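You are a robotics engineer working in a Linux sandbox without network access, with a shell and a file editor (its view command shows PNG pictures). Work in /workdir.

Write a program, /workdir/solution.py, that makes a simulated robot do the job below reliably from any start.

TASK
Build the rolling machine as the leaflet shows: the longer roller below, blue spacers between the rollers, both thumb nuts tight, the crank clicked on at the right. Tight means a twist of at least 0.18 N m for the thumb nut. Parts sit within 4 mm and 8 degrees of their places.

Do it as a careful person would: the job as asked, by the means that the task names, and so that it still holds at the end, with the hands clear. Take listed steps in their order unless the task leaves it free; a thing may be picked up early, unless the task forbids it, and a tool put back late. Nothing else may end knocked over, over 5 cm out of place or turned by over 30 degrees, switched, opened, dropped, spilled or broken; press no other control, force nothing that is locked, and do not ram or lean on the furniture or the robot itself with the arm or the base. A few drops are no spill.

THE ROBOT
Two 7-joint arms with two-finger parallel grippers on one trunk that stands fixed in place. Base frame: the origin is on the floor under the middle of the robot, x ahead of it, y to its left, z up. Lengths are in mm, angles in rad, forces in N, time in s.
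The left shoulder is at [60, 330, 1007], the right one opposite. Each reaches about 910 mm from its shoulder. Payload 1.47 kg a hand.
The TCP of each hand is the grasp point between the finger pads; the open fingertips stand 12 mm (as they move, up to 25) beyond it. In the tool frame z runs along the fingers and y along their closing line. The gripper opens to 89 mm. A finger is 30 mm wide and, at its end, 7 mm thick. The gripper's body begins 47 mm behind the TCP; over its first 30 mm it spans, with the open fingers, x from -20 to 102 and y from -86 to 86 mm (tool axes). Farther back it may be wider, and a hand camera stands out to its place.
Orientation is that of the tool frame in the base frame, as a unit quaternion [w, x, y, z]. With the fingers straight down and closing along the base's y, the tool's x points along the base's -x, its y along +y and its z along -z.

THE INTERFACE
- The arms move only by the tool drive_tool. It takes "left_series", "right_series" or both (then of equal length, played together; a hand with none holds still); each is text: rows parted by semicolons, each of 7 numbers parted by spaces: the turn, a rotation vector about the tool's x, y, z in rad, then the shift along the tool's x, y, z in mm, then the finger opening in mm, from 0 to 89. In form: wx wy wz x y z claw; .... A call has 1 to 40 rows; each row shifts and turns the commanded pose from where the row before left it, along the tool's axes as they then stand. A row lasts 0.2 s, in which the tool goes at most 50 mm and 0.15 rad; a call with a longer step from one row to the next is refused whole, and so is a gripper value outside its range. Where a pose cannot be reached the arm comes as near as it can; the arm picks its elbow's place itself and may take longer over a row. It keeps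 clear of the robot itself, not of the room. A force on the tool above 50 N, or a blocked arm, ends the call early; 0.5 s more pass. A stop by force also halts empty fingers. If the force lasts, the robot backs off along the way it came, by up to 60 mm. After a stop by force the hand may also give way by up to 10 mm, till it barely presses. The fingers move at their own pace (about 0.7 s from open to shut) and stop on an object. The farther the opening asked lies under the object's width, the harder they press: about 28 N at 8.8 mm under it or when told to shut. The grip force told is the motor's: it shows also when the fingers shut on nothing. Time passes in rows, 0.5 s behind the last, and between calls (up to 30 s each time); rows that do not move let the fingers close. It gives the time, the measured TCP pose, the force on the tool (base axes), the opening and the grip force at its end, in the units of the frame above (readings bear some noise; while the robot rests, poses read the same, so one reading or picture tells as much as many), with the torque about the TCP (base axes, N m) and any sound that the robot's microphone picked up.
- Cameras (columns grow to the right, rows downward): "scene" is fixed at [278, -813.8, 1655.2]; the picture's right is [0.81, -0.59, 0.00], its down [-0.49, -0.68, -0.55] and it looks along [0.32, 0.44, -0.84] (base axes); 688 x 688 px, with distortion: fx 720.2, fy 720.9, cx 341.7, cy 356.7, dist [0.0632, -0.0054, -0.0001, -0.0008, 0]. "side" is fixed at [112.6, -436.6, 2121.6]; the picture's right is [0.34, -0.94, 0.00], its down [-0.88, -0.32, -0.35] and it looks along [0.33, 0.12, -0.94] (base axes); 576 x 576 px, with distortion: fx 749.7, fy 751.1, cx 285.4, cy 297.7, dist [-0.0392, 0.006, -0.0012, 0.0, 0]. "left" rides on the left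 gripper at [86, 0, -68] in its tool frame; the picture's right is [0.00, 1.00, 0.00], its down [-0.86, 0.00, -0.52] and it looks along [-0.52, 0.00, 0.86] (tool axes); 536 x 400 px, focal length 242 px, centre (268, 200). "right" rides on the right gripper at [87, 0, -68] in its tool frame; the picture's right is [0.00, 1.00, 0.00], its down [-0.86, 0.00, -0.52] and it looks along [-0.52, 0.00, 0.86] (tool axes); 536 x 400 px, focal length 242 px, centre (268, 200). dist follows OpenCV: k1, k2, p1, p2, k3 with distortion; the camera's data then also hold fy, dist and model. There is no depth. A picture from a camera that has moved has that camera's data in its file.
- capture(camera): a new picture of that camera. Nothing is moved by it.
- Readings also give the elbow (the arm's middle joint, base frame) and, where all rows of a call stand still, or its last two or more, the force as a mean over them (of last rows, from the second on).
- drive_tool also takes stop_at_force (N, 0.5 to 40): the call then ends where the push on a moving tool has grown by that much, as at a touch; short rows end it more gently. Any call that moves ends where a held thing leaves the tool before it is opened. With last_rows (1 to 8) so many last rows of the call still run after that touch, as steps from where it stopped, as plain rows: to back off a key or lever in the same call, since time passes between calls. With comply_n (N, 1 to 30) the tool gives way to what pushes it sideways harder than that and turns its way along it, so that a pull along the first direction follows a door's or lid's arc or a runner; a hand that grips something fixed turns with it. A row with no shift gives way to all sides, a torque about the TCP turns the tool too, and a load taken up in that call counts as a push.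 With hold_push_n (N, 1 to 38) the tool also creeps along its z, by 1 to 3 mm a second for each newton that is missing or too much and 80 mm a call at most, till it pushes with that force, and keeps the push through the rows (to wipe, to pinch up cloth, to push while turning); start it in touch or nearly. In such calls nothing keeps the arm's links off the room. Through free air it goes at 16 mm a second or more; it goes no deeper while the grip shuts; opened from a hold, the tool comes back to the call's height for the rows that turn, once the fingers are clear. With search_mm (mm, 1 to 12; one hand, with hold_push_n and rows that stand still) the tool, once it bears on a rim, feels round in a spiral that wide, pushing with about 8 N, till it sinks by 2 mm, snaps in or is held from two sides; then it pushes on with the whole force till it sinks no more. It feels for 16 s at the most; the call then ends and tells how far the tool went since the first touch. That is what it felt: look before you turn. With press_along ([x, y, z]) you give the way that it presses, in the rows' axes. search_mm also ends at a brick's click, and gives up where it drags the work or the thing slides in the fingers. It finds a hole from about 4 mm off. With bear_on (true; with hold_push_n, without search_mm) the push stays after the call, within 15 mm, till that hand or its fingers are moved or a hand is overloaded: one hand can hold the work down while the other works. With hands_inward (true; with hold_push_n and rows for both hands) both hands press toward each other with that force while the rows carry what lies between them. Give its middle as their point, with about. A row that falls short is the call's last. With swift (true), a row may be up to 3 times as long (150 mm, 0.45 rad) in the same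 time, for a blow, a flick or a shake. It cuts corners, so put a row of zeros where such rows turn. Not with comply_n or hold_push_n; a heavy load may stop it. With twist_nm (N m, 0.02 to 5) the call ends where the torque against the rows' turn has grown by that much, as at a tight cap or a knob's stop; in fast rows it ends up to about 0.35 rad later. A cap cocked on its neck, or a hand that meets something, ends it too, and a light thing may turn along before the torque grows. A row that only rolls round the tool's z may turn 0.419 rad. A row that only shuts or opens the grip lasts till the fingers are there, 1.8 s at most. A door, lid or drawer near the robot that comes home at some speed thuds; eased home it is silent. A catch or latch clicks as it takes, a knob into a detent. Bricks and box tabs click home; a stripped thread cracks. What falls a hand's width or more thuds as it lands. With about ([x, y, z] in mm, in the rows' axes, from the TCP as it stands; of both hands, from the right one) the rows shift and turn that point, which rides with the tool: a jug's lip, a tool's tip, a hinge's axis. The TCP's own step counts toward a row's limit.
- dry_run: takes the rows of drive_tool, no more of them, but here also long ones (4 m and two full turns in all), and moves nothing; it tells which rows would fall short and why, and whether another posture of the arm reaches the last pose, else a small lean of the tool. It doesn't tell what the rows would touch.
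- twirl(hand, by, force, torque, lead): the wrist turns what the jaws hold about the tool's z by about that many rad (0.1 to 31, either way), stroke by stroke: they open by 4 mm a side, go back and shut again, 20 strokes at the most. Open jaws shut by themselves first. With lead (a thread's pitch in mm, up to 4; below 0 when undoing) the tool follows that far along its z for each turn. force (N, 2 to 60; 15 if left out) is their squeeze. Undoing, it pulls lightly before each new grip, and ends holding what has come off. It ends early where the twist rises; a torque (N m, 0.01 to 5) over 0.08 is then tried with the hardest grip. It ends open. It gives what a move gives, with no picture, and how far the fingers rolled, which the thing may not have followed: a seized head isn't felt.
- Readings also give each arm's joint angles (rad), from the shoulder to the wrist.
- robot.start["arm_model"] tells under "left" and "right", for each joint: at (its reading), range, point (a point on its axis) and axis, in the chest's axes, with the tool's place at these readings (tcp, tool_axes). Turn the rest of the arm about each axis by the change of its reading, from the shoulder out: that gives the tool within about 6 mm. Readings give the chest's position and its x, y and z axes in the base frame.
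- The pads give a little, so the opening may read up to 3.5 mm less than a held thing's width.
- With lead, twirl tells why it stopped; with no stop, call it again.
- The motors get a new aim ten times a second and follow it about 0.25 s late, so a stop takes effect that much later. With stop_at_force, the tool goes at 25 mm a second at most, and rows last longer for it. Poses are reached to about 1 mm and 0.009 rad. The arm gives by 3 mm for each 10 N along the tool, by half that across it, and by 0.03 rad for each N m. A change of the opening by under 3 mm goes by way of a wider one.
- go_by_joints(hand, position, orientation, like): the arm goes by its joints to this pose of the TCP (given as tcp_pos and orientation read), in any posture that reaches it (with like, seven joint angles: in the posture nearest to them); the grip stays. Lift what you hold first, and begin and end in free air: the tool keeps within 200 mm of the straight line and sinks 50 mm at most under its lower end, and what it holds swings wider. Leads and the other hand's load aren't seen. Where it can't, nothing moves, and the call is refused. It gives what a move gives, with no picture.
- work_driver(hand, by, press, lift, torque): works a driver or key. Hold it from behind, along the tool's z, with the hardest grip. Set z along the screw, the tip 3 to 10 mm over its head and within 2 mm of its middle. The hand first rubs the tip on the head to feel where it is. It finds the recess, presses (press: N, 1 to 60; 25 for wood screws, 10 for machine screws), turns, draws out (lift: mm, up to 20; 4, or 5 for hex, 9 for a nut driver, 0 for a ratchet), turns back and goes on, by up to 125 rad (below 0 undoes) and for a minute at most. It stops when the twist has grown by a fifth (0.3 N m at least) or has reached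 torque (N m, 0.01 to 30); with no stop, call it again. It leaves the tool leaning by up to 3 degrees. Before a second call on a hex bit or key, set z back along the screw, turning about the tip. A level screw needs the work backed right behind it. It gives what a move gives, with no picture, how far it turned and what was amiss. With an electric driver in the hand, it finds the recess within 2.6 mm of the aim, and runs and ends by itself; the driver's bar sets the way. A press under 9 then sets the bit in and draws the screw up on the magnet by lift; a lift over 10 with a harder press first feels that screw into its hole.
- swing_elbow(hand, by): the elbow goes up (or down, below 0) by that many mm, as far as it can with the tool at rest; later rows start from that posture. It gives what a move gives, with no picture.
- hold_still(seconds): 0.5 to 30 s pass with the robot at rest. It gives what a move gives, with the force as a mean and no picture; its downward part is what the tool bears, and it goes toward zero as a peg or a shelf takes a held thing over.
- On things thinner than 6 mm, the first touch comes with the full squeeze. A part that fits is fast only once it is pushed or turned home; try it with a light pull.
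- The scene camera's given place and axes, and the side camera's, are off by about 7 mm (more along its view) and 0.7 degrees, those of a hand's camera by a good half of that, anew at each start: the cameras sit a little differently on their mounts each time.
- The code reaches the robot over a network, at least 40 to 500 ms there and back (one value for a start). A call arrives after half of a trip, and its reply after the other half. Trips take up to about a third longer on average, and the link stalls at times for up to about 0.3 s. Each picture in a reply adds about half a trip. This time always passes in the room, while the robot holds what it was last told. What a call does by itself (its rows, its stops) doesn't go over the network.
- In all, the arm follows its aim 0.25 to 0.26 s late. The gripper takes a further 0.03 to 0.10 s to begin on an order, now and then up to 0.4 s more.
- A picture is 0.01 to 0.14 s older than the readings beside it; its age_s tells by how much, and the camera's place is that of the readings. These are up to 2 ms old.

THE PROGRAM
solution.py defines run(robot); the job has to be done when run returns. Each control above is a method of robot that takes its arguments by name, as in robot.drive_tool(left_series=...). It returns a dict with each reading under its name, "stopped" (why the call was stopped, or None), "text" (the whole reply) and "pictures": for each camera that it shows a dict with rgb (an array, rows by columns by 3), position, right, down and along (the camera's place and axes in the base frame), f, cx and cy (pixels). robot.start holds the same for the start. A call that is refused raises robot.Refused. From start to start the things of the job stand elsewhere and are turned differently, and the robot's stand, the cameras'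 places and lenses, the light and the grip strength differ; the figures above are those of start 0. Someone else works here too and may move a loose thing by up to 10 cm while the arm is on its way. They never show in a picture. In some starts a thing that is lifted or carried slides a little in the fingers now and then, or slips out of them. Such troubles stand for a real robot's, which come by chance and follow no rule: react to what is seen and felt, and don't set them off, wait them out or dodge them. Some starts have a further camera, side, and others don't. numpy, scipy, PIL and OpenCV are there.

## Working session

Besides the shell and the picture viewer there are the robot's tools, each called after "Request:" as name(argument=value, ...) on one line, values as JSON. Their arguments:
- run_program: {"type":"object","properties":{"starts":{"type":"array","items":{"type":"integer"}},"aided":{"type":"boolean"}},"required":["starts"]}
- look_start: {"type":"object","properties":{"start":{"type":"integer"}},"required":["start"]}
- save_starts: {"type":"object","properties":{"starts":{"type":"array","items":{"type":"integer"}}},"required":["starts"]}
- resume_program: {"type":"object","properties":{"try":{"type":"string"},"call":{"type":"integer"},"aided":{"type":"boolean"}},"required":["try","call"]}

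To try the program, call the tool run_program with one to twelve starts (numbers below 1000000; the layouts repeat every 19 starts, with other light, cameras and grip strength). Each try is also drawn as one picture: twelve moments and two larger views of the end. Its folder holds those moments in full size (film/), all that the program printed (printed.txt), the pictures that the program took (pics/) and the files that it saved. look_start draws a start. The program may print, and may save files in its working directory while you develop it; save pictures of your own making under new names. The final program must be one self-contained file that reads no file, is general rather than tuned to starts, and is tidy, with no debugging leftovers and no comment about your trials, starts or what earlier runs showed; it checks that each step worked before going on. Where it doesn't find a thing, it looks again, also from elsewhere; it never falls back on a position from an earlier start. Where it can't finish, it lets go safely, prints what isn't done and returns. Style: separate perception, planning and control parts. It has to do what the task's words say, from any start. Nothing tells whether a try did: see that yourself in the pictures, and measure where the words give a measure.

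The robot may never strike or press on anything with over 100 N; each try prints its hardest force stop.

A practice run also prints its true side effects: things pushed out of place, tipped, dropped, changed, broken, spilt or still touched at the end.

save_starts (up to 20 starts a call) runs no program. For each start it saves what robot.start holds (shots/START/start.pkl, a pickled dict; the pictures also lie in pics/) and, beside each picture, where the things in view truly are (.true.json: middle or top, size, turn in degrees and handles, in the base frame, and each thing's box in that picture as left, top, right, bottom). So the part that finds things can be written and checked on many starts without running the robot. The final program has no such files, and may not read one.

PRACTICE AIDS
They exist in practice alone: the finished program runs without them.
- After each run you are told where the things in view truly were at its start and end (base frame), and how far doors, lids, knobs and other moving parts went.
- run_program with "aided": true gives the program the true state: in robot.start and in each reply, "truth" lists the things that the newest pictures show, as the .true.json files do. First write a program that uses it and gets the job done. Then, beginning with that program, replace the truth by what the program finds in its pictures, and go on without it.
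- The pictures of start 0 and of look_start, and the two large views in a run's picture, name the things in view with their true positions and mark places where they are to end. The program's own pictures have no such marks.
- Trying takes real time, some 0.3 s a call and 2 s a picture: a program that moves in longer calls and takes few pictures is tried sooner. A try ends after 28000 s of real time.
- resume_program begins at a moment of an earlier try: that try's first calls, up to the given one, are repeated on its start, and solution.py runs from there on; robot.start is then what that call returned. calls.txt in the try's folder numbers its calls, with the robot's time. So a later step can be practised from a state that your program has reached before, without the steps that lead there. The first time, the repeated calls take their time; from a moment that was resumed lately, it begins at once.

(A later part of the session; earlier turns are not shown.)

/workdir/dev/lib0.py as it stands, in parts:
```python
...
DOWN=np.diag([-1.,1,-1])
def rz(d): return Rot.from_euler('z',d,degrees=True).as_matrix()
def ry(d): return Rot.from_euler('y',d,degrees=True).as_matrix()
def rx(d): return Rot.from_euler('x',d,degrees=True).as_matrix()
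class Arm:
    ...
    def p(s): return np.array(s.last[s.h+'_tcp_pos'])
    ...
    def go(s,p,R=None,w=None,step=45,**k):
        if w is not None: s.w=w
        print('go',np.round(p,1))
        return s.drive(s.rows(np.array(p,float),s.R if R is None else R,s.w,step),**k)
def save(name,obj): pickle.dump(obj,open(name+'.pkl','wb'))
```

View /workdir/pics/a.png

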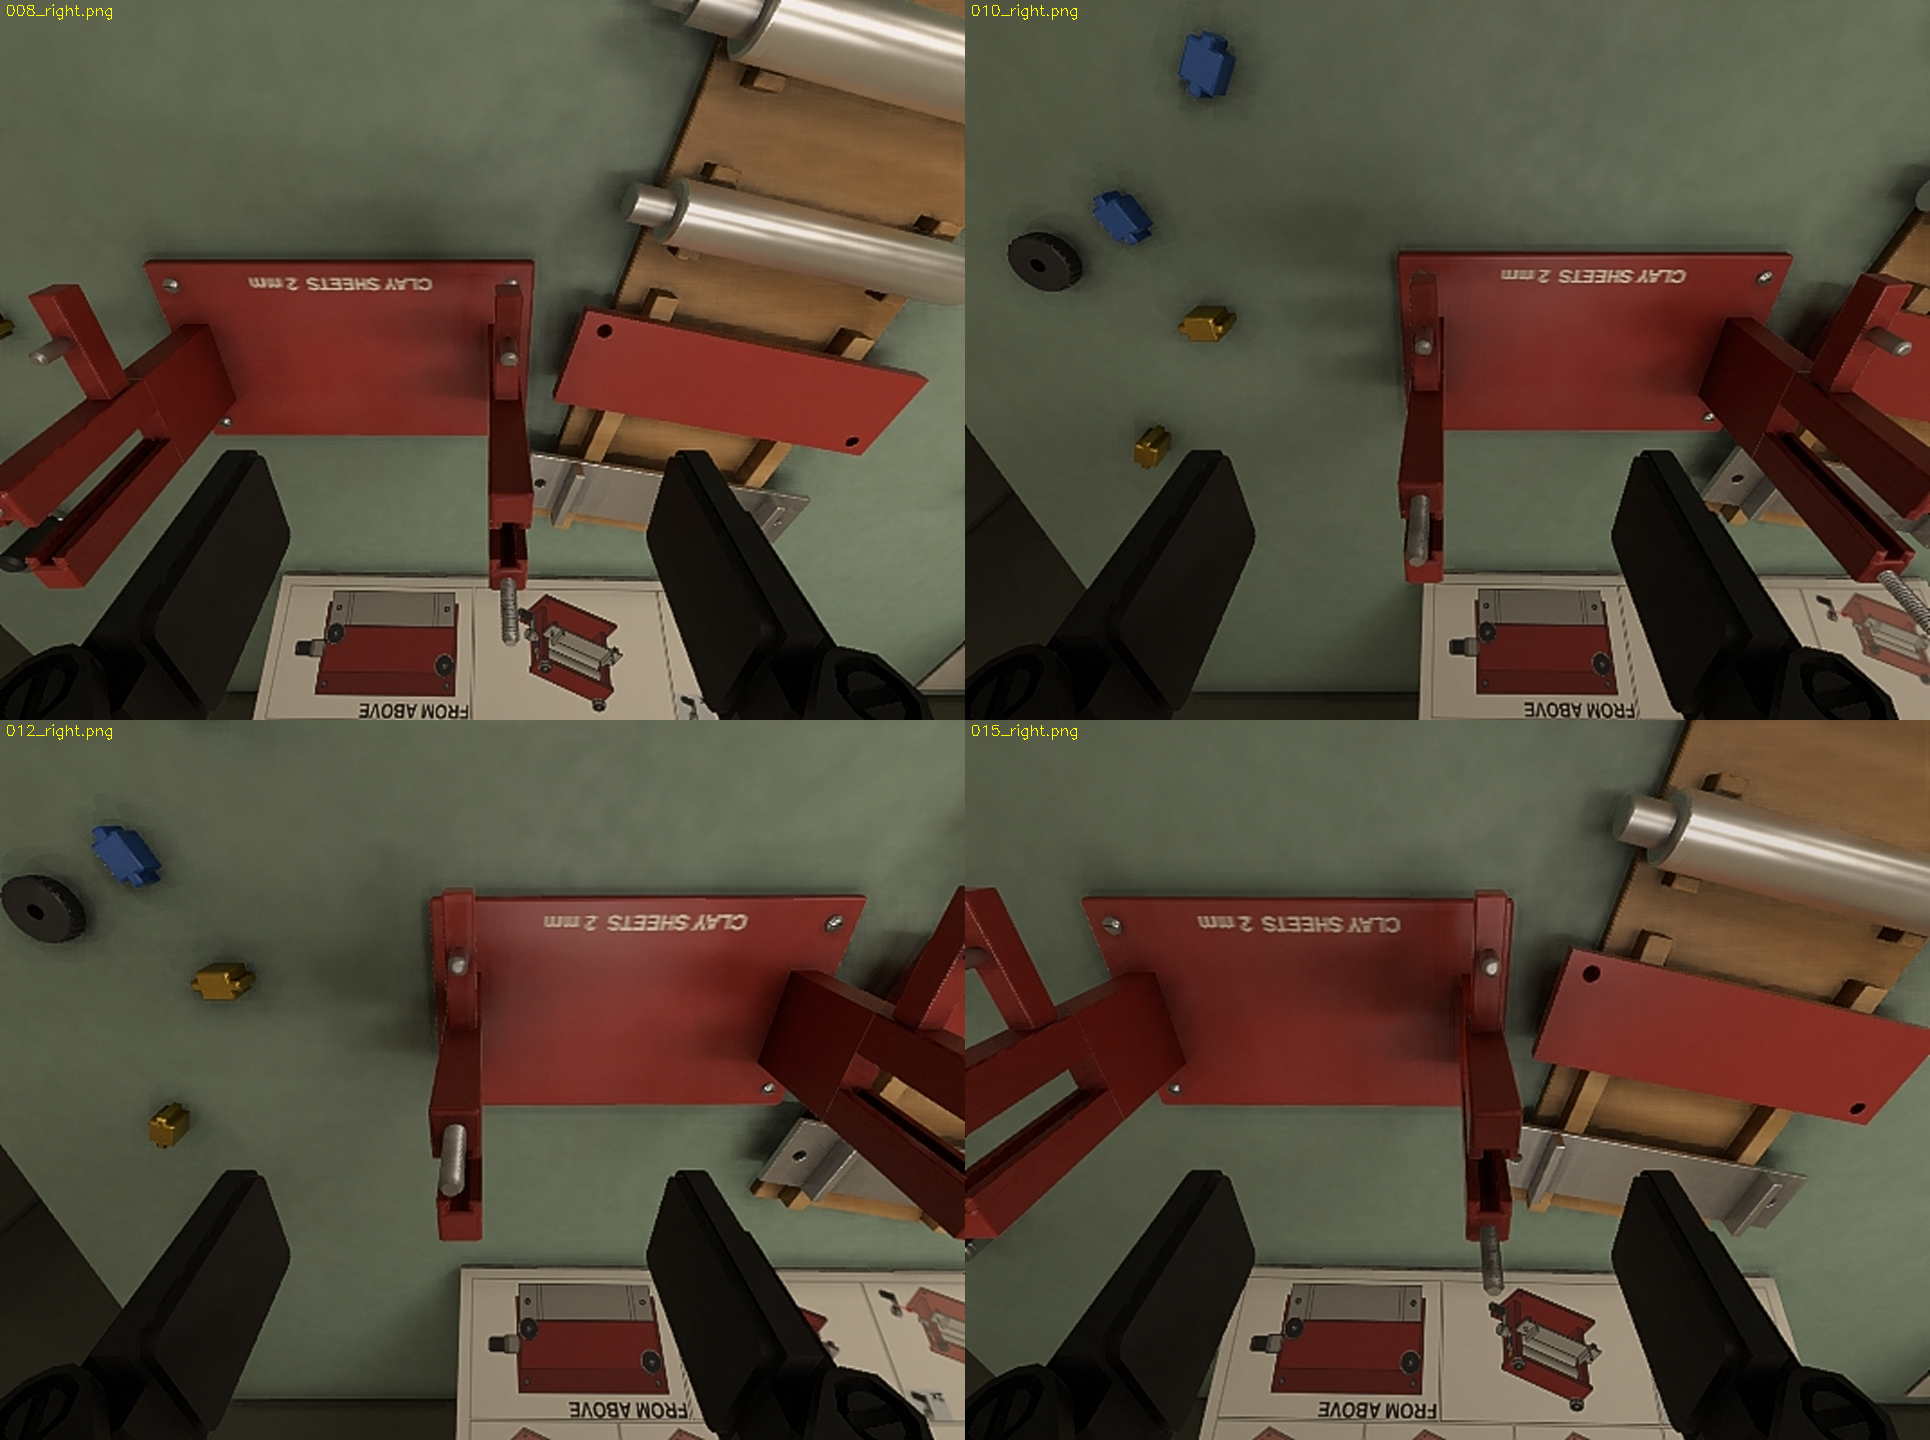

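View /workdir/pics/b.png

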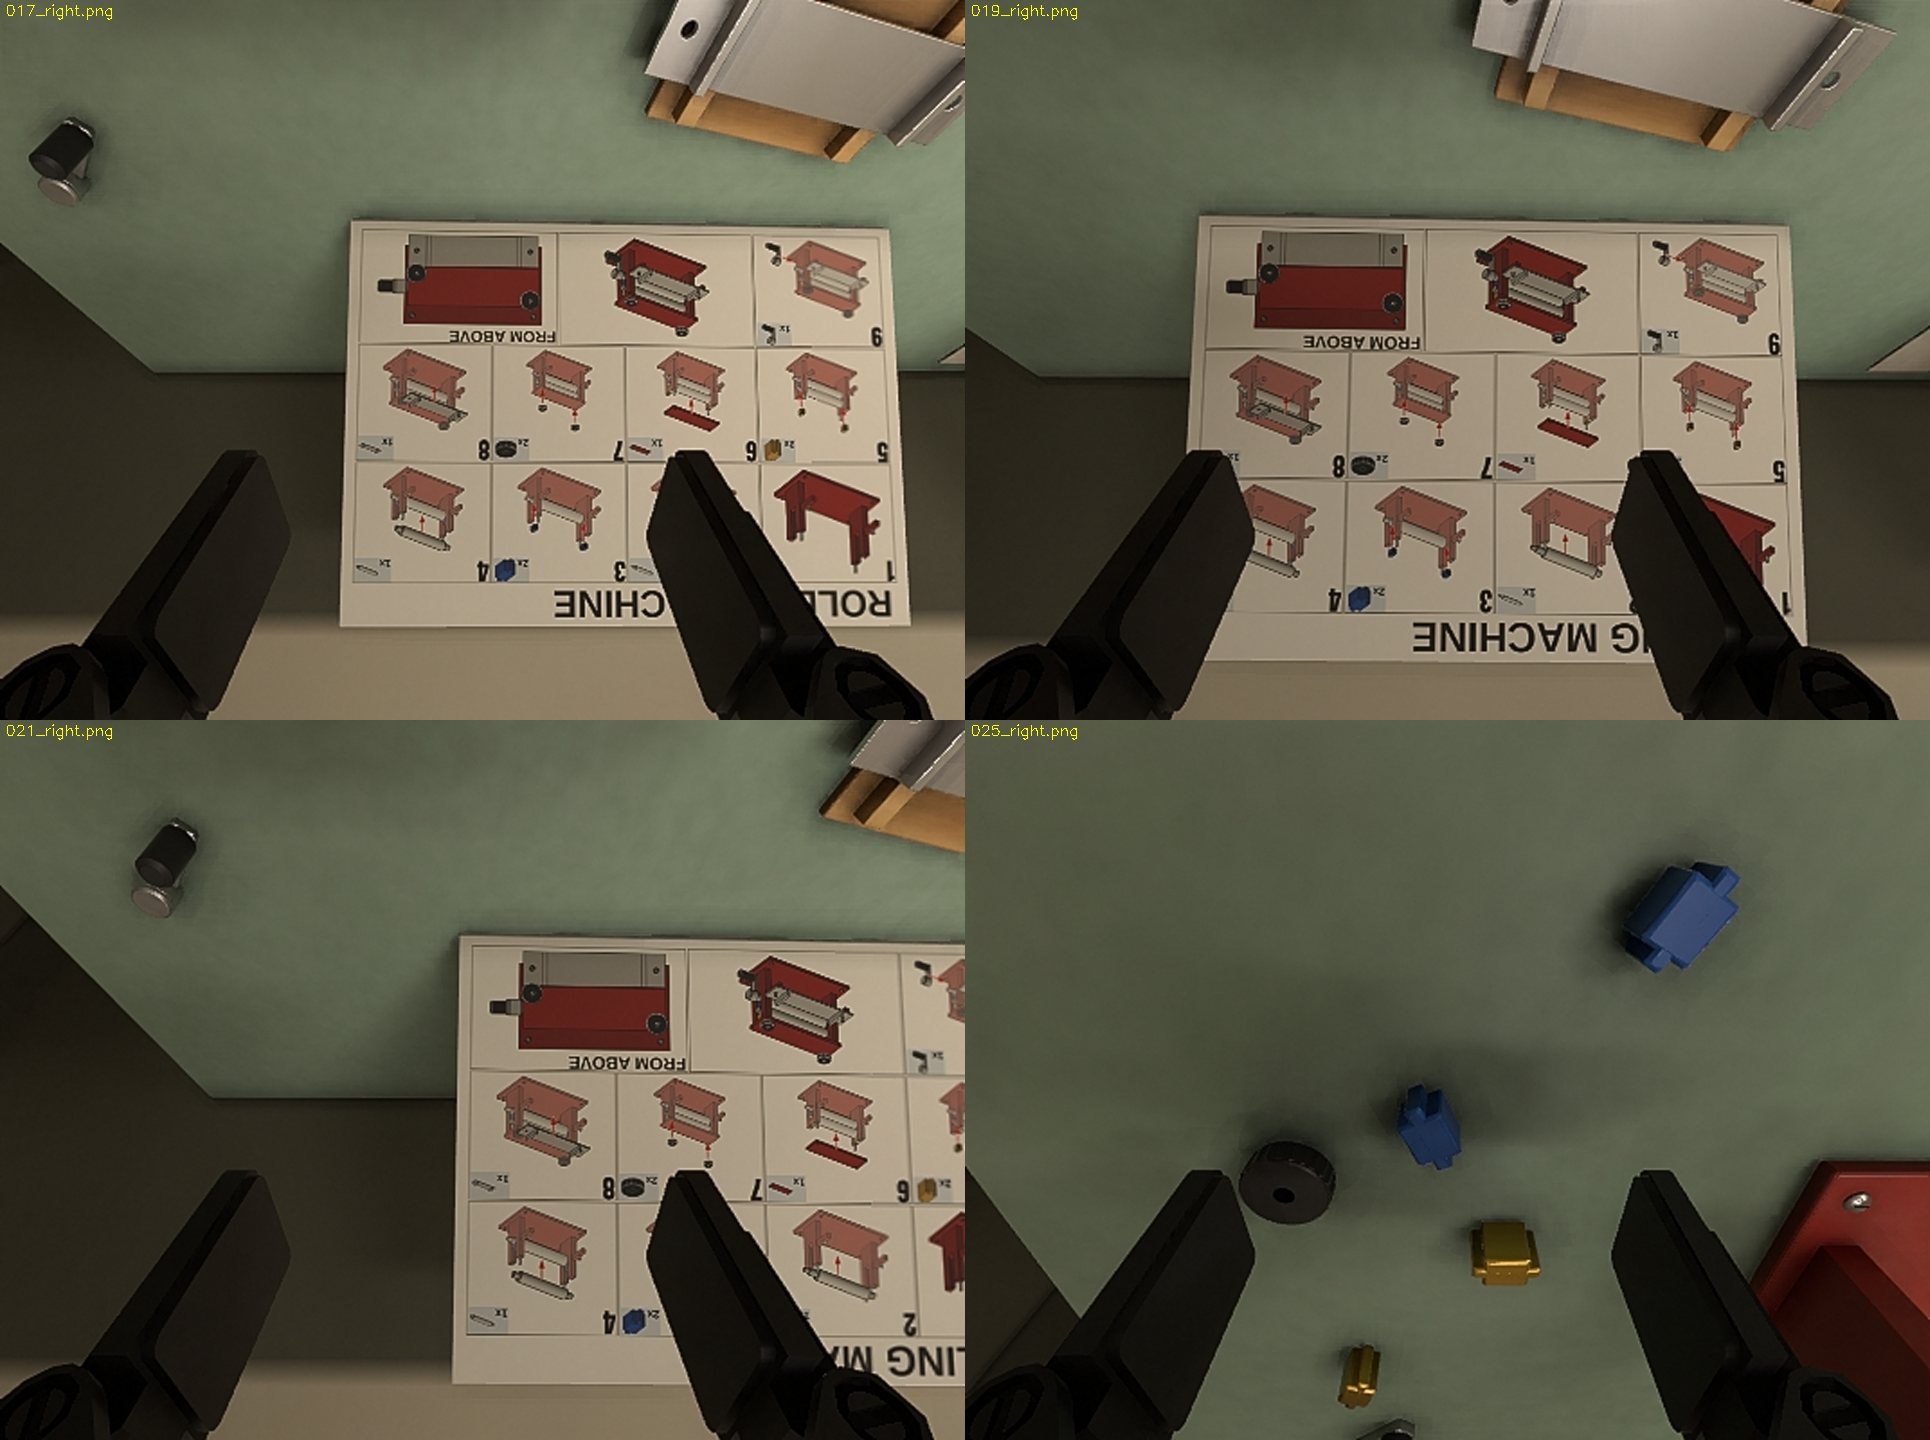

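View /workdir/pics/c.png

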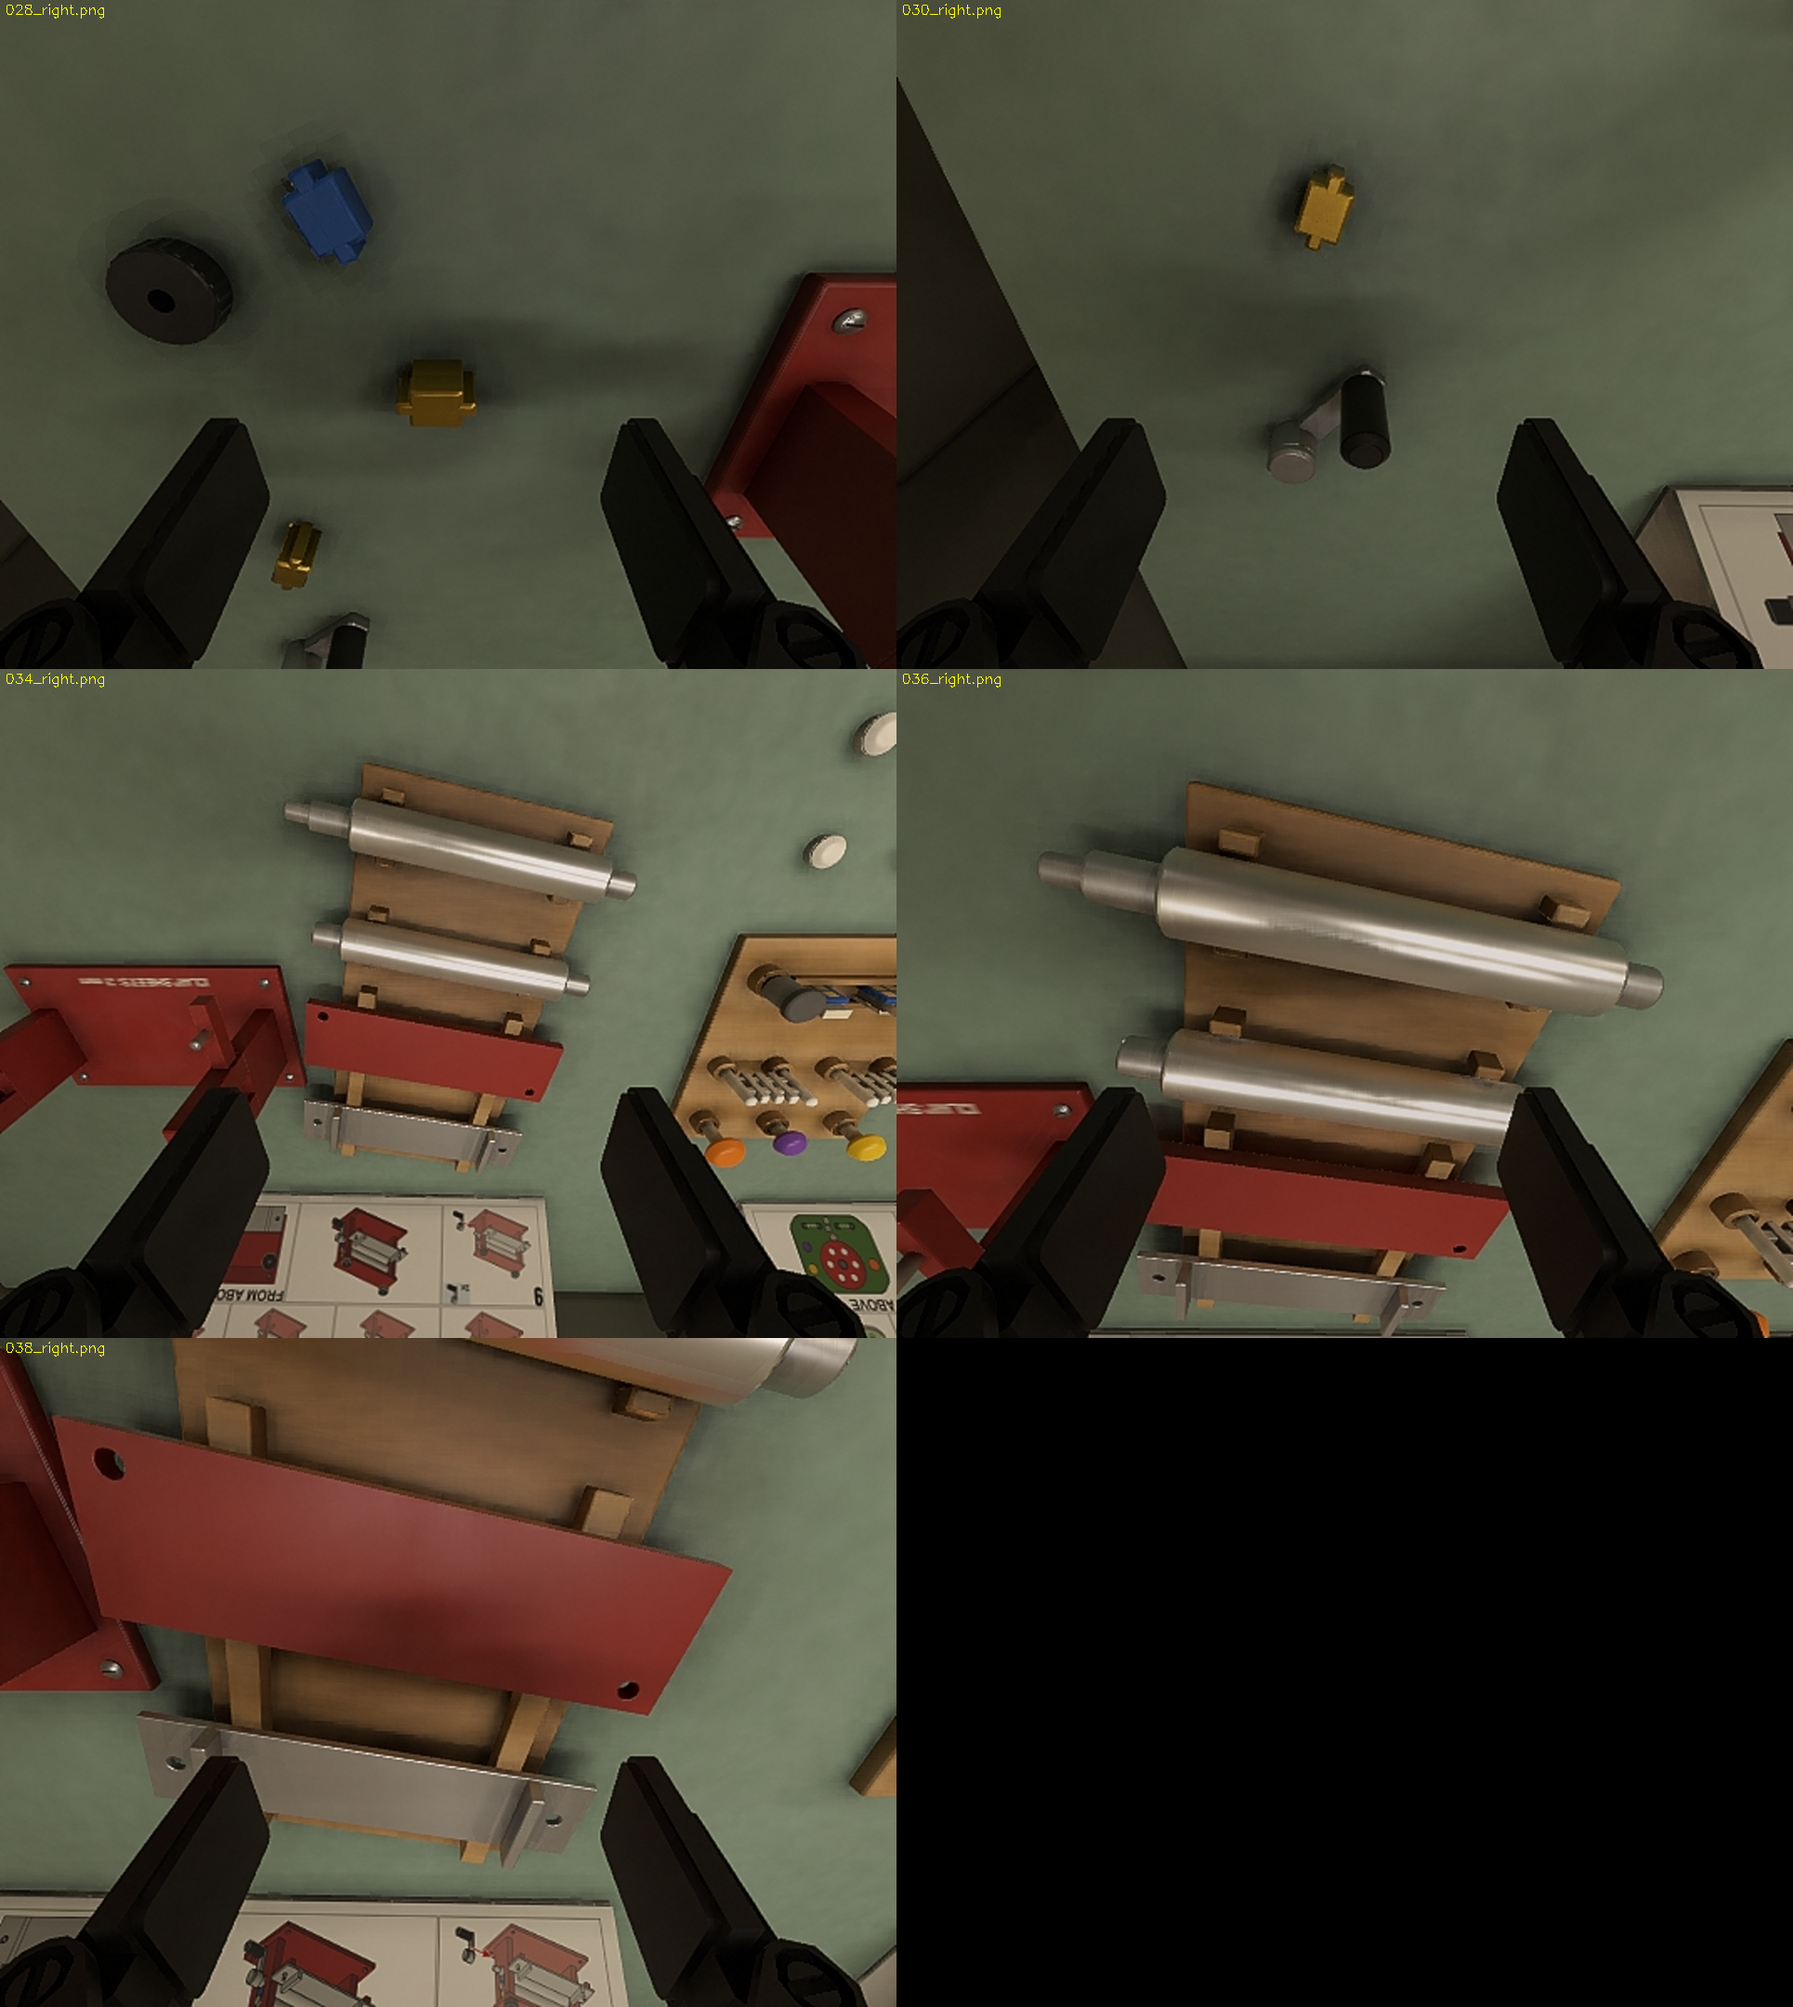

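```bash
cd /workdir; ls runs/002_start0/film; python3 -c "
import cv2; print(cv2.imread('runs/002_start0/film.png').shape)
import pickle
S=pickle.load(open('runs/002_start0/shots.pkl','rb'))
print({k:v for k,v in S[3]['pictures']['right'].items() if k!='rgb'})
for t in S[3]['truth']: print(t)
"
```

```text
00_0s.png
01_6s.png
02_6s.png
03_11s.png
04_17s.png
05_17s.png
06_22s.png
07_22s.png
08_28s.png
09_34s.png
10_34s.png
11_34s.png
(1000, 1280, 3)
{'position': array([ 475.9, -378.2,  967.9]), 'right': array([-0.0051,  1.    ,  0.0062]), 'down': array([0.8554, 0.0012, 0.5181]), 'along': array([ 0.518 ,  0.008 , -0.8554]), 'f': 241.6, 'cx': 268.0, 'cy': 200.0, 'age_s': 0.047}
{'name': 'drive roller', 'centre': [466.0, -67.0, 762.0], 'size': [28.0, 28.0, 205.0], 'yaw': 168.0, 'tilt': 90, 'foot_top_z': [747.0, 777.0]}
{'name': 'plain roller', 'centre': [537.0, -72.0, 762.0], 'size': [28.0, 28.0, 186.0], 'yaw': 168.0, 'tilt': 90, 'foot_top_z': [747.0, 777.0]}
{'name': 'bridge plate', 'centre': [614.0, -89.0, 764.0], 'size': [190.0, 56.0, 8.0], 'yaw': -102.0, 'tilt': 0, 'foot_top_z': [760.0, 768.0]}
{'name': 'feed plate', 'centre': [707.0, -109.0, 768.0], 'size': [190.0, 46.0, 16.0], 'yaw': -102.0, 'tilt': 0, 'foot_top_z': [760.0, 776.0]}
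{'name': 'gap spacer', 'centre': [472.0, -472.0, 747.0], 'size': [14.0, 24.0, 14.0], 'yaw': -122.0, 'tilt': 0, 'foot_top_z': [740.0, 754.0]}
{'name': 'pressure block', 'centre': [677.0, -565.0, 749.0], 'size': [14.0, 24.0, 18.0], 'yaw': 69.0, 'tilt': 0, 'foot_top_z': [740.0, 758.0]}
{'name': 'gap spacer', 'centre': [533.0, -530.0, 747.0], 'size': [14.0, 24.0, 14.0], 'yaw': -67.0, 'tilt': 0, 'foot_top_z': [740.0, 754.0]}
{'name': 'pressure block', 'centre': [588.0, -504.0, 749.0], 'size': [14.0, 24.0, 18.0], 'yaw': 180.0, 'tilt': 0, 'foot_top_z': [740.0, 758.0]}
{'name': 'crank', 'centre': [770.0, -568.0, 761.0], 'size': [64.0, 22.0, 42.0], 'yaw': 136.0, 'tilt': 0, 'foot_top_z': [740.0, 782.0]}
{'name': 'thumb nut', 'centre': [428.0, -659.0, 747.0], 'size': [28.0, 28.0, 14.0], 'yaw': -89.0, 'tilt': 0, 'foot_top_z': [740.0, 754.0]}
{'name': 'thumb nut', 'centre': [554.0, -575.0, 747.0], 'size': [28.0, 28.0, 14.0], 'yaw': -61.0, 'tilt': 0, 'foot_top_z': [740.0, 754.0]}
{'name': 'parts rack', 'centre': [597.0, -85.0, 750.0], 'size': [150.0, 325.0, 20.0], 'yaw': -102.0, 'tilt': 0, 'foot_top_z': [740.0, 760.0]}
{'name': 'roof spot', 'centre': [410.0, 215.0, 746.0], 'size': [19.0, 19.0, 12.0], 'yaw': -90.0, 'tilt': 0, 'foot_top_z': [740.0, 752.0]}
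{'name': 'roof spot', 'centre': [410.0, 155.0, 746.0], 'size': [19.0, 19.0, 12.0], 'yaw': -90.0, 'tilt': 0, 'foot_top_z': [740.0, 752.0]}
{'name': 'roof spot', 'centre': [410.0, 275.0, 746.0], 'size': [19.0, 19.0, 12.0], 'yaw': -90.0, 'tilt': 0, 'foot_top_z': [740.0, 752.0]}
{'name': 'roof spot', 'centre': [470.0, 215.0, 746.0], 'size': [19.0, 19.0, 12.0], 'yaw': -90.0, 'tilt': 0, 'foot_top_z': [740.0, 752.0]}
```

View /workdir/runs/002_start0/film.png

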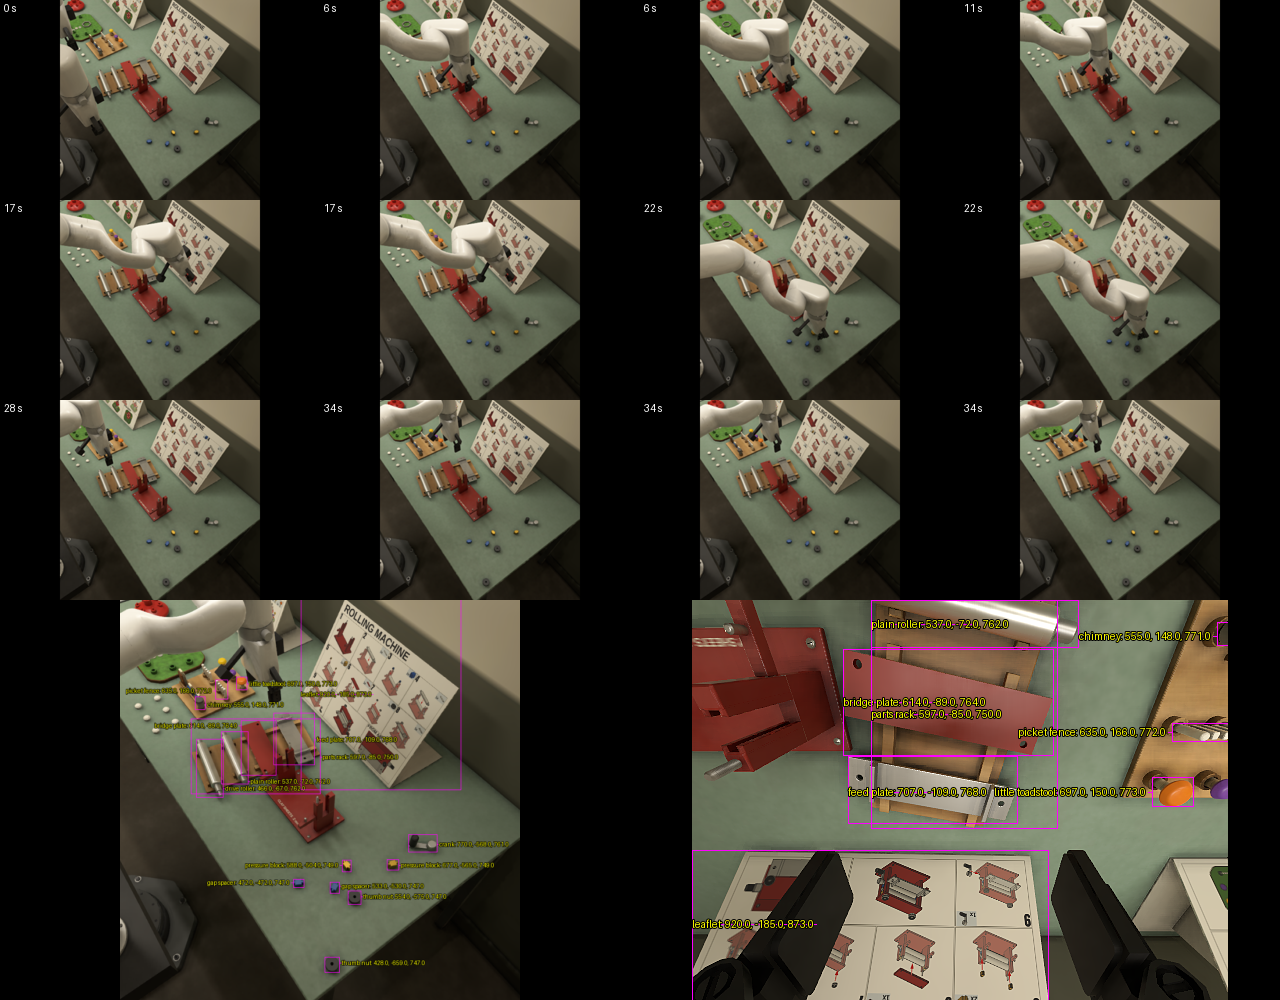

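```bash
cd /workdir; cat > dev/cam.py <<'E'
import numpy as np, pickle, cv2, json
from scipy.spatial.transform import Rotation as Rot
class Cam:
    def __init__(s,pic,corr=None):
        s.rgb=pic.get('rgb'); s.p=np.array(pic['position'],float)
        R=np.array([pic['right'],pic['down'],pic['along']],float).T
        u,_,v=np.linalg.svd(R); s.R=u@v
        s.f=pic['f']; s.fy=pic.get('fy',s.f); s.c=np.array([pic['cx'],pic['cy']])
        if corr is not None:
            s.p=s.p+s.R@corr[:3]; s.R=s.R@Rot.from_rotvec(corr[3:6]).as_matrix()
            if len(corr)>6: s.f*=1+corr[6]; s.fy*=1+corr[6]
    def proj(s,P):
        Q=(np.asarray(P,float)-s.p)@s.R
        return Q[...,:2]/Q[...,2:]*[s.f,s.fy]+s.c
    def ray(s,uv):
        uv=np.asarray(uv,float); d=np.concatenate([(uv-s.c)/[s.f,s.fy],np.ones(uv.shape[:-1]+(1,))],-1)@s.R.T
        return d/np.linalg.norm(d,axis=-1,keepdims=True)
    def onz(s,uv,z):
        d=s.ray(uv); return s.p+d*((z-s.p[2])/d[...,2:])
def tri(cams,uvs):
    A=np.zeros((3,3)); b=np.zeros(3)
    for c,uv in zip(cams,uvs):
        d=c.ray(uv); M=np.eye(3)-np.outer(d,d); A+=M; b+=M@c.p
    return np.linalg.solve(A,b)
def load(png,corr=None):
    j=json.load(open(png[:-4]+'.json')); j['rgb']=cv2.imread(png)[...,::-1].copy(); return Cam(j,corr)
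E
python3 - <<'E'
import sys; sys.path.insert(0,'dev')
from cam import *
d='runs/002_start0/pics/'
a,b,c=[load(d+f'{k:03d}_right.png') for k in (17,19,21)]
k=1.8
print(tri([a,b,c],[np.array(x)/k for x in [(351,221),(1199-965,216),(459,937-720)]]))
print(tri([a,c],[np.array(x)/k for x in [(340,626),(452,1383-720)]]))
print(a.onz(np.array([889,229])/k,742))
a,b,c,e=[load(d+f'{k:03d}_right.png') for k in (8,10,12,15)]
print('corner',tri([a,b,c,e],[np.array(x)/k for x in [(144,263),(1398-965,255),(431,898-720),(1082-965,899-720)]]))
print('corner',tri([a,b,c,e],[np.array(x)/k for x in [(534,263),(1791-965,256),(866,898-720),(1513-965,899-720)]]))
print('pinR',tri([a,b,c],[np.array(x)/k for x in [(38,358),(1423-965,346),(458,966-720)]]))
print('pinL',tri([a,b,e],[np.array(x)/k for x in [(509,357),(1903-965,348),(1491-965,968-720)]]))
print('studL',tri([a,e],[np.array(x)/k for x in [(510,638),(1493-965,1287-720)]]))
print('studR',tri([b,c],[np.array(x)/k for x in [(1415-965,558),(452,1188-720)]]))
E
```

```text
[ 812.41737798 -395.34522334  746.86963016]
[ 961.25207725 -397.9683565  1008.49700739]
[824.02319847  35.24374818 742.        ]
corner [ 544.29240584 -401.35042202  752.18861021]
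corner [ 543.60556205 -202.46328959  753.71997114]
pinR [ 550.41027103 -385.46811045  835.87781276]
pinL [ 549.6828333  -219.0589048   837.45891617]
studL [ 624.39681229 -218.99069183  892.3644873 ]
studR [ 585.51224427 -385.78746157  893.02938827]
```

```bash
cd /workdir; cat > dev/e2.py <<'E'
def T(phi,tilt=0,roll=0):
    # phi: direction of the camera side; tilt>0 lifts the camera side
    return rz(phi+180)@ry(tilt)@rx(roll)@DOWN
def run(robot):
    A=Arm(robot,'right'); L=Arm(robot,'left'); S=[]
    def shot():
        robot.hold_still(seconds=0.5)
        r=robot.capture(camera='right'); r['state']=A.last; S.append(r); print('SHOT',len(S)-1,A.last['right_joint angles'])
        return r
    def look(target,R,d):
        tc=np.array(target,float)-R@(np.array([87,0,-68])+d*np.array([-.5175,0,.8557]))
        A.go(tc,R); shot()
    L.go([380,200,1090])
    A.go([560,-300,1000],DOWN)
    # leaflet
    R=T(180,-35)
    A.go([700,-300,1000],R)
    for y in (-310,-180,-60):
        for (x,z) in ((915,925),(855,820)):
            look([x,y,z],R,165)
    A.go([650,-300,1020],DOWN)
    for phi in (-180,-135,-90,-45,0,45,90):
        R=T(phi)
        A.go([605,-302,1000],R); shot()
        A.go([605,-302,925],R); shot()
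        A.go([605,-302,1000],R)
    # right post close
    R=T(0); A.go([600,-385,1000],R); A.go([520,-385,905],R); shot()
    R=T(0,20); A.go([560,-385,915],R); shot()
    A.go([560,-385,1000],R)
    R=T(-90); A.go([600,-385,1000],R); A.go([604,-300,880],R,w=60); shot()
    A.go([604,-300,1000],R,w=89)
    R=T(-90,-30); A.go([604,-480,1000],R); A.go([604,-450,880],R); shot(); A.go([604,-450,830],R); shot()
    A.go([604,-480,1000],R)
    R=T(-90,0); A.go([430,-200,1000],R); A.go([430,-200,800],R); shot()
    R=T(-90,-25); A.go([435,-200,790],R); shot()
    A.go([430,-200,1000],T(-90))
    A.go([430,-200,1000],T(-180,-30));
    A.go([470,-300,860],T(-180,-30)); shot()
    A.go([490,-385,860],T(-180,-30)); shot()
    A.go([490,-385,950],T(-180,-30));
    A.go([700,-560,950],T(-200,-30));
    A.go([745,-560,790],T(-200,-30)); shot()
    A.go([745,-560,950],T(-200,-30));
    A.go([700,-520,950],T(-130,-20));
    A.go([745,-590,810],T(-130,-20)); shot()
    A.go([700,-520,950],T(-130,-20));
    save('shots',S)
E
python3 - <<'E'
import sys; sys.path.insert(0,'dev')
from lib0 import *
exec(open('dev/e2.py').read())
print(np.round(T(180,-35),2)); print(np.round(T(-90,-30),2))
R=T(180,-35)
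for (x,z) in ((915,925),(855,820)):
    tc=np.array([x,0,z])-R@(np.array([87,0,-68])+165*np.array([-.5175,0,.8557]))
    n=np.array([-0.868,0,0.496])
    print(tc,[round((tc+R@np.array(q)-[812,0,747])@n) for q in ([-15,0,25],[-20,0,-47],[-45,0,-120],[-50,0,-200],[-120,0,-250])])
E
```

```text
[[-0.82  0.    0.57]
 [ 0.    1.   -0.  ]
 [-0.57  0.   -0.82]]
[[-0.   -1.    0.  ]
 [-0.87  0.    0.5 ]
 [-0.5   0.   -0.87]]
[8.74340537e+02 9.95869636e-15 9.85879040e+02] [35, 98, 154, 224, 239]
[8.14340537e+02 9.95869636e-15 8.80879040e+02] [35, 98, 154, 224, 239]
```

```bash
cd /workdir; cat dev/lib0.py dev/e2.py > solution.py
```

```text
(no output)
```

Request:
run_program(starts=[0], aided=true)

```text
start 0: the program ran to its end; ended at 132 s after 118 calls; force stops 0; side effects: none; picture: runs/003_start0/film.png
truly, at the start (base frame, mm): drive roller middle [466.0, -67.0, 762.0], turned 168.0 degrees; plain roller middle [537.0, -72.0, 762.0], turned 168.0 degrees; bridge plate middle [614.0, -89.0, 764.0], turned -102.0 degrees; feed plate middle [707.0, -109.0, 768.0], turned -102.0 degrees; gap spacer middle [472.0, -472.0, 747.0], turned -122.0 degrees; pressure block middle [677.0, -565.0, 749.0], turned 69.0 degrees; gap spacer middle [533.0, -530.0, 747.0], turned -67.0 degrees; pressure block middle [588.0, -504.0, 749.0], turned 180.0 degrees; crank middle [770.0, -568.0, 761.0], turned 136.0 degrees; thumb nut middle [428.0, -659.0, 747.0], turned -89.0 degrees; thumb nut middle [554.0, -575.0, 747.0], turned -61.0 degrees; parts rack middle [597.0, -85.0, 750.0], turned -102.0 degrees; roof spot middle [410.0, 155.0, 746.0], turned -90.0 degrees; chimney middle [555.0, 148.0, 771.0], turned -90.0 degrees; roof spot middle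 [470.0, 155.0, 746.0], turned -90.0 degrees
truly, at the end (base frame, mm): drive roller middle [466.0, -67.0, 762.0], turned 168.0 degrees; plain roller middle [537.0, -72.0, 762.0], turned 168.0 degrees; bridge plate middle [614.0, -89.0, 764.0], turned -102.0 degrees; feed plate middle [707.0, -109.0, 768.0], turned -102.0 degrees; gap spacer middle [472.0, -472.0, 747.0], turned -122.0 degrees; pressure block middle [677.0, -565.0, 749.0], turned 69.0 degrees; gap spacer middle [533.0, -530.0, 747.0], turned -67.0 degrees; pressure block middle [588.0, -504.0, 749.0], turned 180.0 degrees; crank middle [770.0, -568.0, 761.0], turned 136.0 degrees; thumb nut middle [428.0, -659.0, 747.0], turned -89.0 degrees; thumb nut middle [554.0, -575.0, 747.0], turned -61.0 degrees; roof spot middle [410.0, 215.0, 746.0], turned -90.0 degrees; roof spot middle [410.0, 155.0, 746.0], turned -90.0 degrees; roof spot middle [410.0, 275.0, 746.0], turned -90.0 degrees; roof spot middle [470.0, 215.0, 746.0], turned -90.0 degrees; roof spot middle [470.0, 155.0, 746.0], turned -90.0 degrees
299.2  999.2] [-0.13  0.25 89.84] [0.8, 0.4, 0.8] 88.6 [] 1.0s
go [ 604 -480 1000]
drive 5 None [ 604.6 -478.4  999.7] [ 23.39 -23.77  87.9 ] [0.0, 0.2, -0.7] 88.6 [] 1.3s
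go [ 604 -450  880]
drive 3 None [ 604.7 -451.5  879.8] [ 23.5  -23.37  87.85] [0.7, -0.7, 0.3] 88.6 [] 1.4s
SHOT 23 [-2.751, -0.942, 1.922, 1.529, 1.208, 1.742, 0.621]
go [ 604 -450  830]
drive 2 None [ 603.3 -449.7  830. ] [ 23.63 -23.37  87.59] [-0.3, -0.4, 0.3] 88.6 [] 0.8s
SHOT 24 [-2.752, -1.005, 1.967, 1.574, 1.258, 1.676, 0.576]
go [ 604 -480 1000]
drive 4 None [ 604.1 -479.9 1001.2] [ 23.66 -23.66  87.81] [0.1, 0.2, 0.6] 88.6 [] 1.1s
go [ 430 -200 1000]
drive 8 None [ 430.3 -202.5 1000.4] [-0.13 -0.13 89.84] [0.4, 0.0, 0.4] 88.6 [] 1.9s
go [ 430 -200  800]
drive 5 None [ 432.  -198.6  800.3] [ 0.   -0.13 90.  ] [0.3, 0.1, 0.2] 88.6 [] 1.4s
SHOT 25 [-1.309, -1.332, 1.517, 2.398, 1.37, 1.429, 1.012]
go [ 435 -200  790]
drive 4 None [ 431.9 -198.6  789.6] [ 19.74 -19.62  88.59] [-0.7, -0.1, 0.4] 88.6 [] 0.9s
SHOT 26 [-1.529, -1.112, 1.576, 2.473, 1.574, 1.541, 0.703]
go [ 430 -200 1000]
drive 5 None [ 429.9 -199.3  998.3] [ 0.13  0.13 89.84] [-1.0, 0.0, -0.3] 88.6 [] 1.4s
go [ 430 -200 1000]
drive 12 None [ 430.  -201.2 1000.7] [  0.   -30.13   0.23] [-0.9, 0.3, -0.2] 88.6 [] 1.8s
go [ 470 -300  860]
drive 4 None [ 472.3 -300.3  858.9] [  0.   -29.91  -0.23] [-0.4, 0.2, -0.3] 88.6 [] 1.7s
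SHOT 27 [-1.267, -1.473, 1.415, 2.704, 1.794, 1.206, 2.231]
go [ 490 -385  860]
drive 2 None [ 488.6 -385.7  862.9] [ -0.12 -30.02   0.  ] [0.2, 0.2, -0.2] 88.6 [] 0.7s
SHOT 28 [-1.592, -1.403, 1.391, 2.641, 1.815, 1.285, 1.958]
go [ 490 -385  950]
drive 2 None [ 489.1 -384.6  947.9] [ -0.23 -30.02  -0.12] [-0.4, -0.2, 0.7] 88.6 [] 0.7s
go [ 700 -560  950]
drive 7 None [ 699.2 -558.6  951.1] [ -4.89 -29.58 -19.22] [0.1, 0.4, 0.4] 88.6 [] 1.8s
go [ 745 -560  790]
drive 4 None [ 747.8 -559.9  790.2] [ -5.24 -29.82 -19.57] [0.1, -0.3, 0.1] 88.6 [] 0.9s
SHOT 29 [-2.602, -1.536, 1.689, 1.485, 1.859, 1.031, 2.438]
go [ 745 -560  950]
drive 4 None [ 744.  -558.   950.4] [ -5.24 -29.82 -19.57] [0.0, -0.1, -0.3] 88.6 [] 1.0s
go [ 700 -520  950]
drive 9 None [ 699.8 -521.9  948.7] [  8.8  -18.79  49.48] [-0.8, -0.9, -0.6] 88.6 [] 1.6s
go [ 745 -590  810]
drive 4 None [ 731.1 -567.7  853.3] [  8.68 -18.66  49.33] [0.0, -0.8, 0.2] 88.6 [] 2.0s
SHOT 30 [-3.058, -1.431, 1.552, 0.97, 1.812, 1.724, 1.422]
go [ 700 -520  950]
drive 3 None [ 700.  -521.2  949.8] [  8.56 -18.66  49.34] [-0.3, 0.0, 0.7] 88.6 [] 0.8s
```

```bash
cd /workdir; grep SHOT runs/003_start0/printed.txt | sed -n 1,23p; python3 - <<'E'
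import pickle,cv2,numpy as np
S=pickle.load(open('runs/003_start0/shots.pkl','rb'))
im=[s['pictures']['right']['rgb'][...,::-1] for s in S]
l=[cv2.resize(im[k][::-1,::-1],None,fx=1.2,fy=1.2,interpolation=cv2.INTER_CUBIC) for k in (4,2,0,5,3,1)]
cv2.imwrite('pics/a.png',np.vstack([np.hstack(l[:3]),np.hstack(l[3:])]))
l=[cv2.resize(im[k],None,fx=1.2,fy=1.2,interpolation=cv2.INTER_CUBIC) for k in (20,21,22,23,24,26,27,28,29)]
cv2.imwrite('pics/b.png',np.vstack([np.hstack(l[:3]),np.hstack(l[3:6]),np.hstack(l[6:])]))
E
```

```text
SHOT 0 [-2.717, -1.051, 2.236, 0.887, 0.93, 0.878, 2.836]
SHOT 1 [-2.522, -0.946, 2.321, 1.408, 1.086, 0.543, 2.564]
SHOT 2 [-2.573, -1.218, 1.946, 0.693, 1.108, 1.004, 3.063]
SHOT 3 [-2.234, -1.175, 2.002, 1.304, 1.264, 0.71, 2.786]
SHOT 4 [-2.334, -1.395, 1.606, 0.878, 1.459, 1.047, 3.06]
SHOT 5 [-2.194, -1.51, 1.529, 1.009, 1.588, 1.031, 3.063]
SHOT 6 [-2.08, -1.122, 1.347, 1.573, 1.117, 1.77, 2.531]
SHOT 7 [-2.049, -1.234, 1.419, 1.693, 1.21, 1.674, 2.501]
SHOT 8 [-2.079, -1.038, 1.419, 1.553, 1.04, 1.714, 1.787]
SHOT 9 [-2.025, -1.14, 1.482, 1.721, 1.133, 1.588, 1.73]
SHOT 10 [-2.054, -0.946, 1.496, 1.578, 0.948, 1.63, 1.037]
SHOT 11 [-2.025, -1.042, 1.56, 1.719, 1.042, 1.503, 0.986]
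SHOT 12 [-2.051, -0.843, 1.581, 1.58, 0.846, 1.559, 0.3]
SHOT 13 [-2.019, -0.929, 1.641, 1.738, 0.944, 1.412, 0.25]
SHOT 14 [-2.059, -0.74, 1.679, 1.59, 0.733, 1.485, -0.422]
SHOT 15 [-2.051, -0.803, 1.754, 1.737, 0.815, 1.325, -0.473]
SHOT 16 [-2.079, -0.6, 1.808, 1.623, 0.595, 1.398, -1.127]
SHOT 17 [-2.089, -0.667, 1.874, 1.754, 0.674, 1.239, -1.18]
SHOT 18 [-2.14, -0.499, 1.939, 1.623, 0.476, 1.351, -1.834]
SHOT 19 [-2.155, -0.574, 1.997, 1.759, 0.562, 1.185, -1.892]
SHOT 20 [-1.873, -0.716, 1.545, 2.108, 0.785, 1.187, -0.698]
SHOT 21 [-1.731, -0.668, 1.492, 2.264, 1.065, 0.841, -0.85]
SHOT 22 [-2.023, -1.084, 1.627, 1.775, 1.101, 1.429, 0.967]
```

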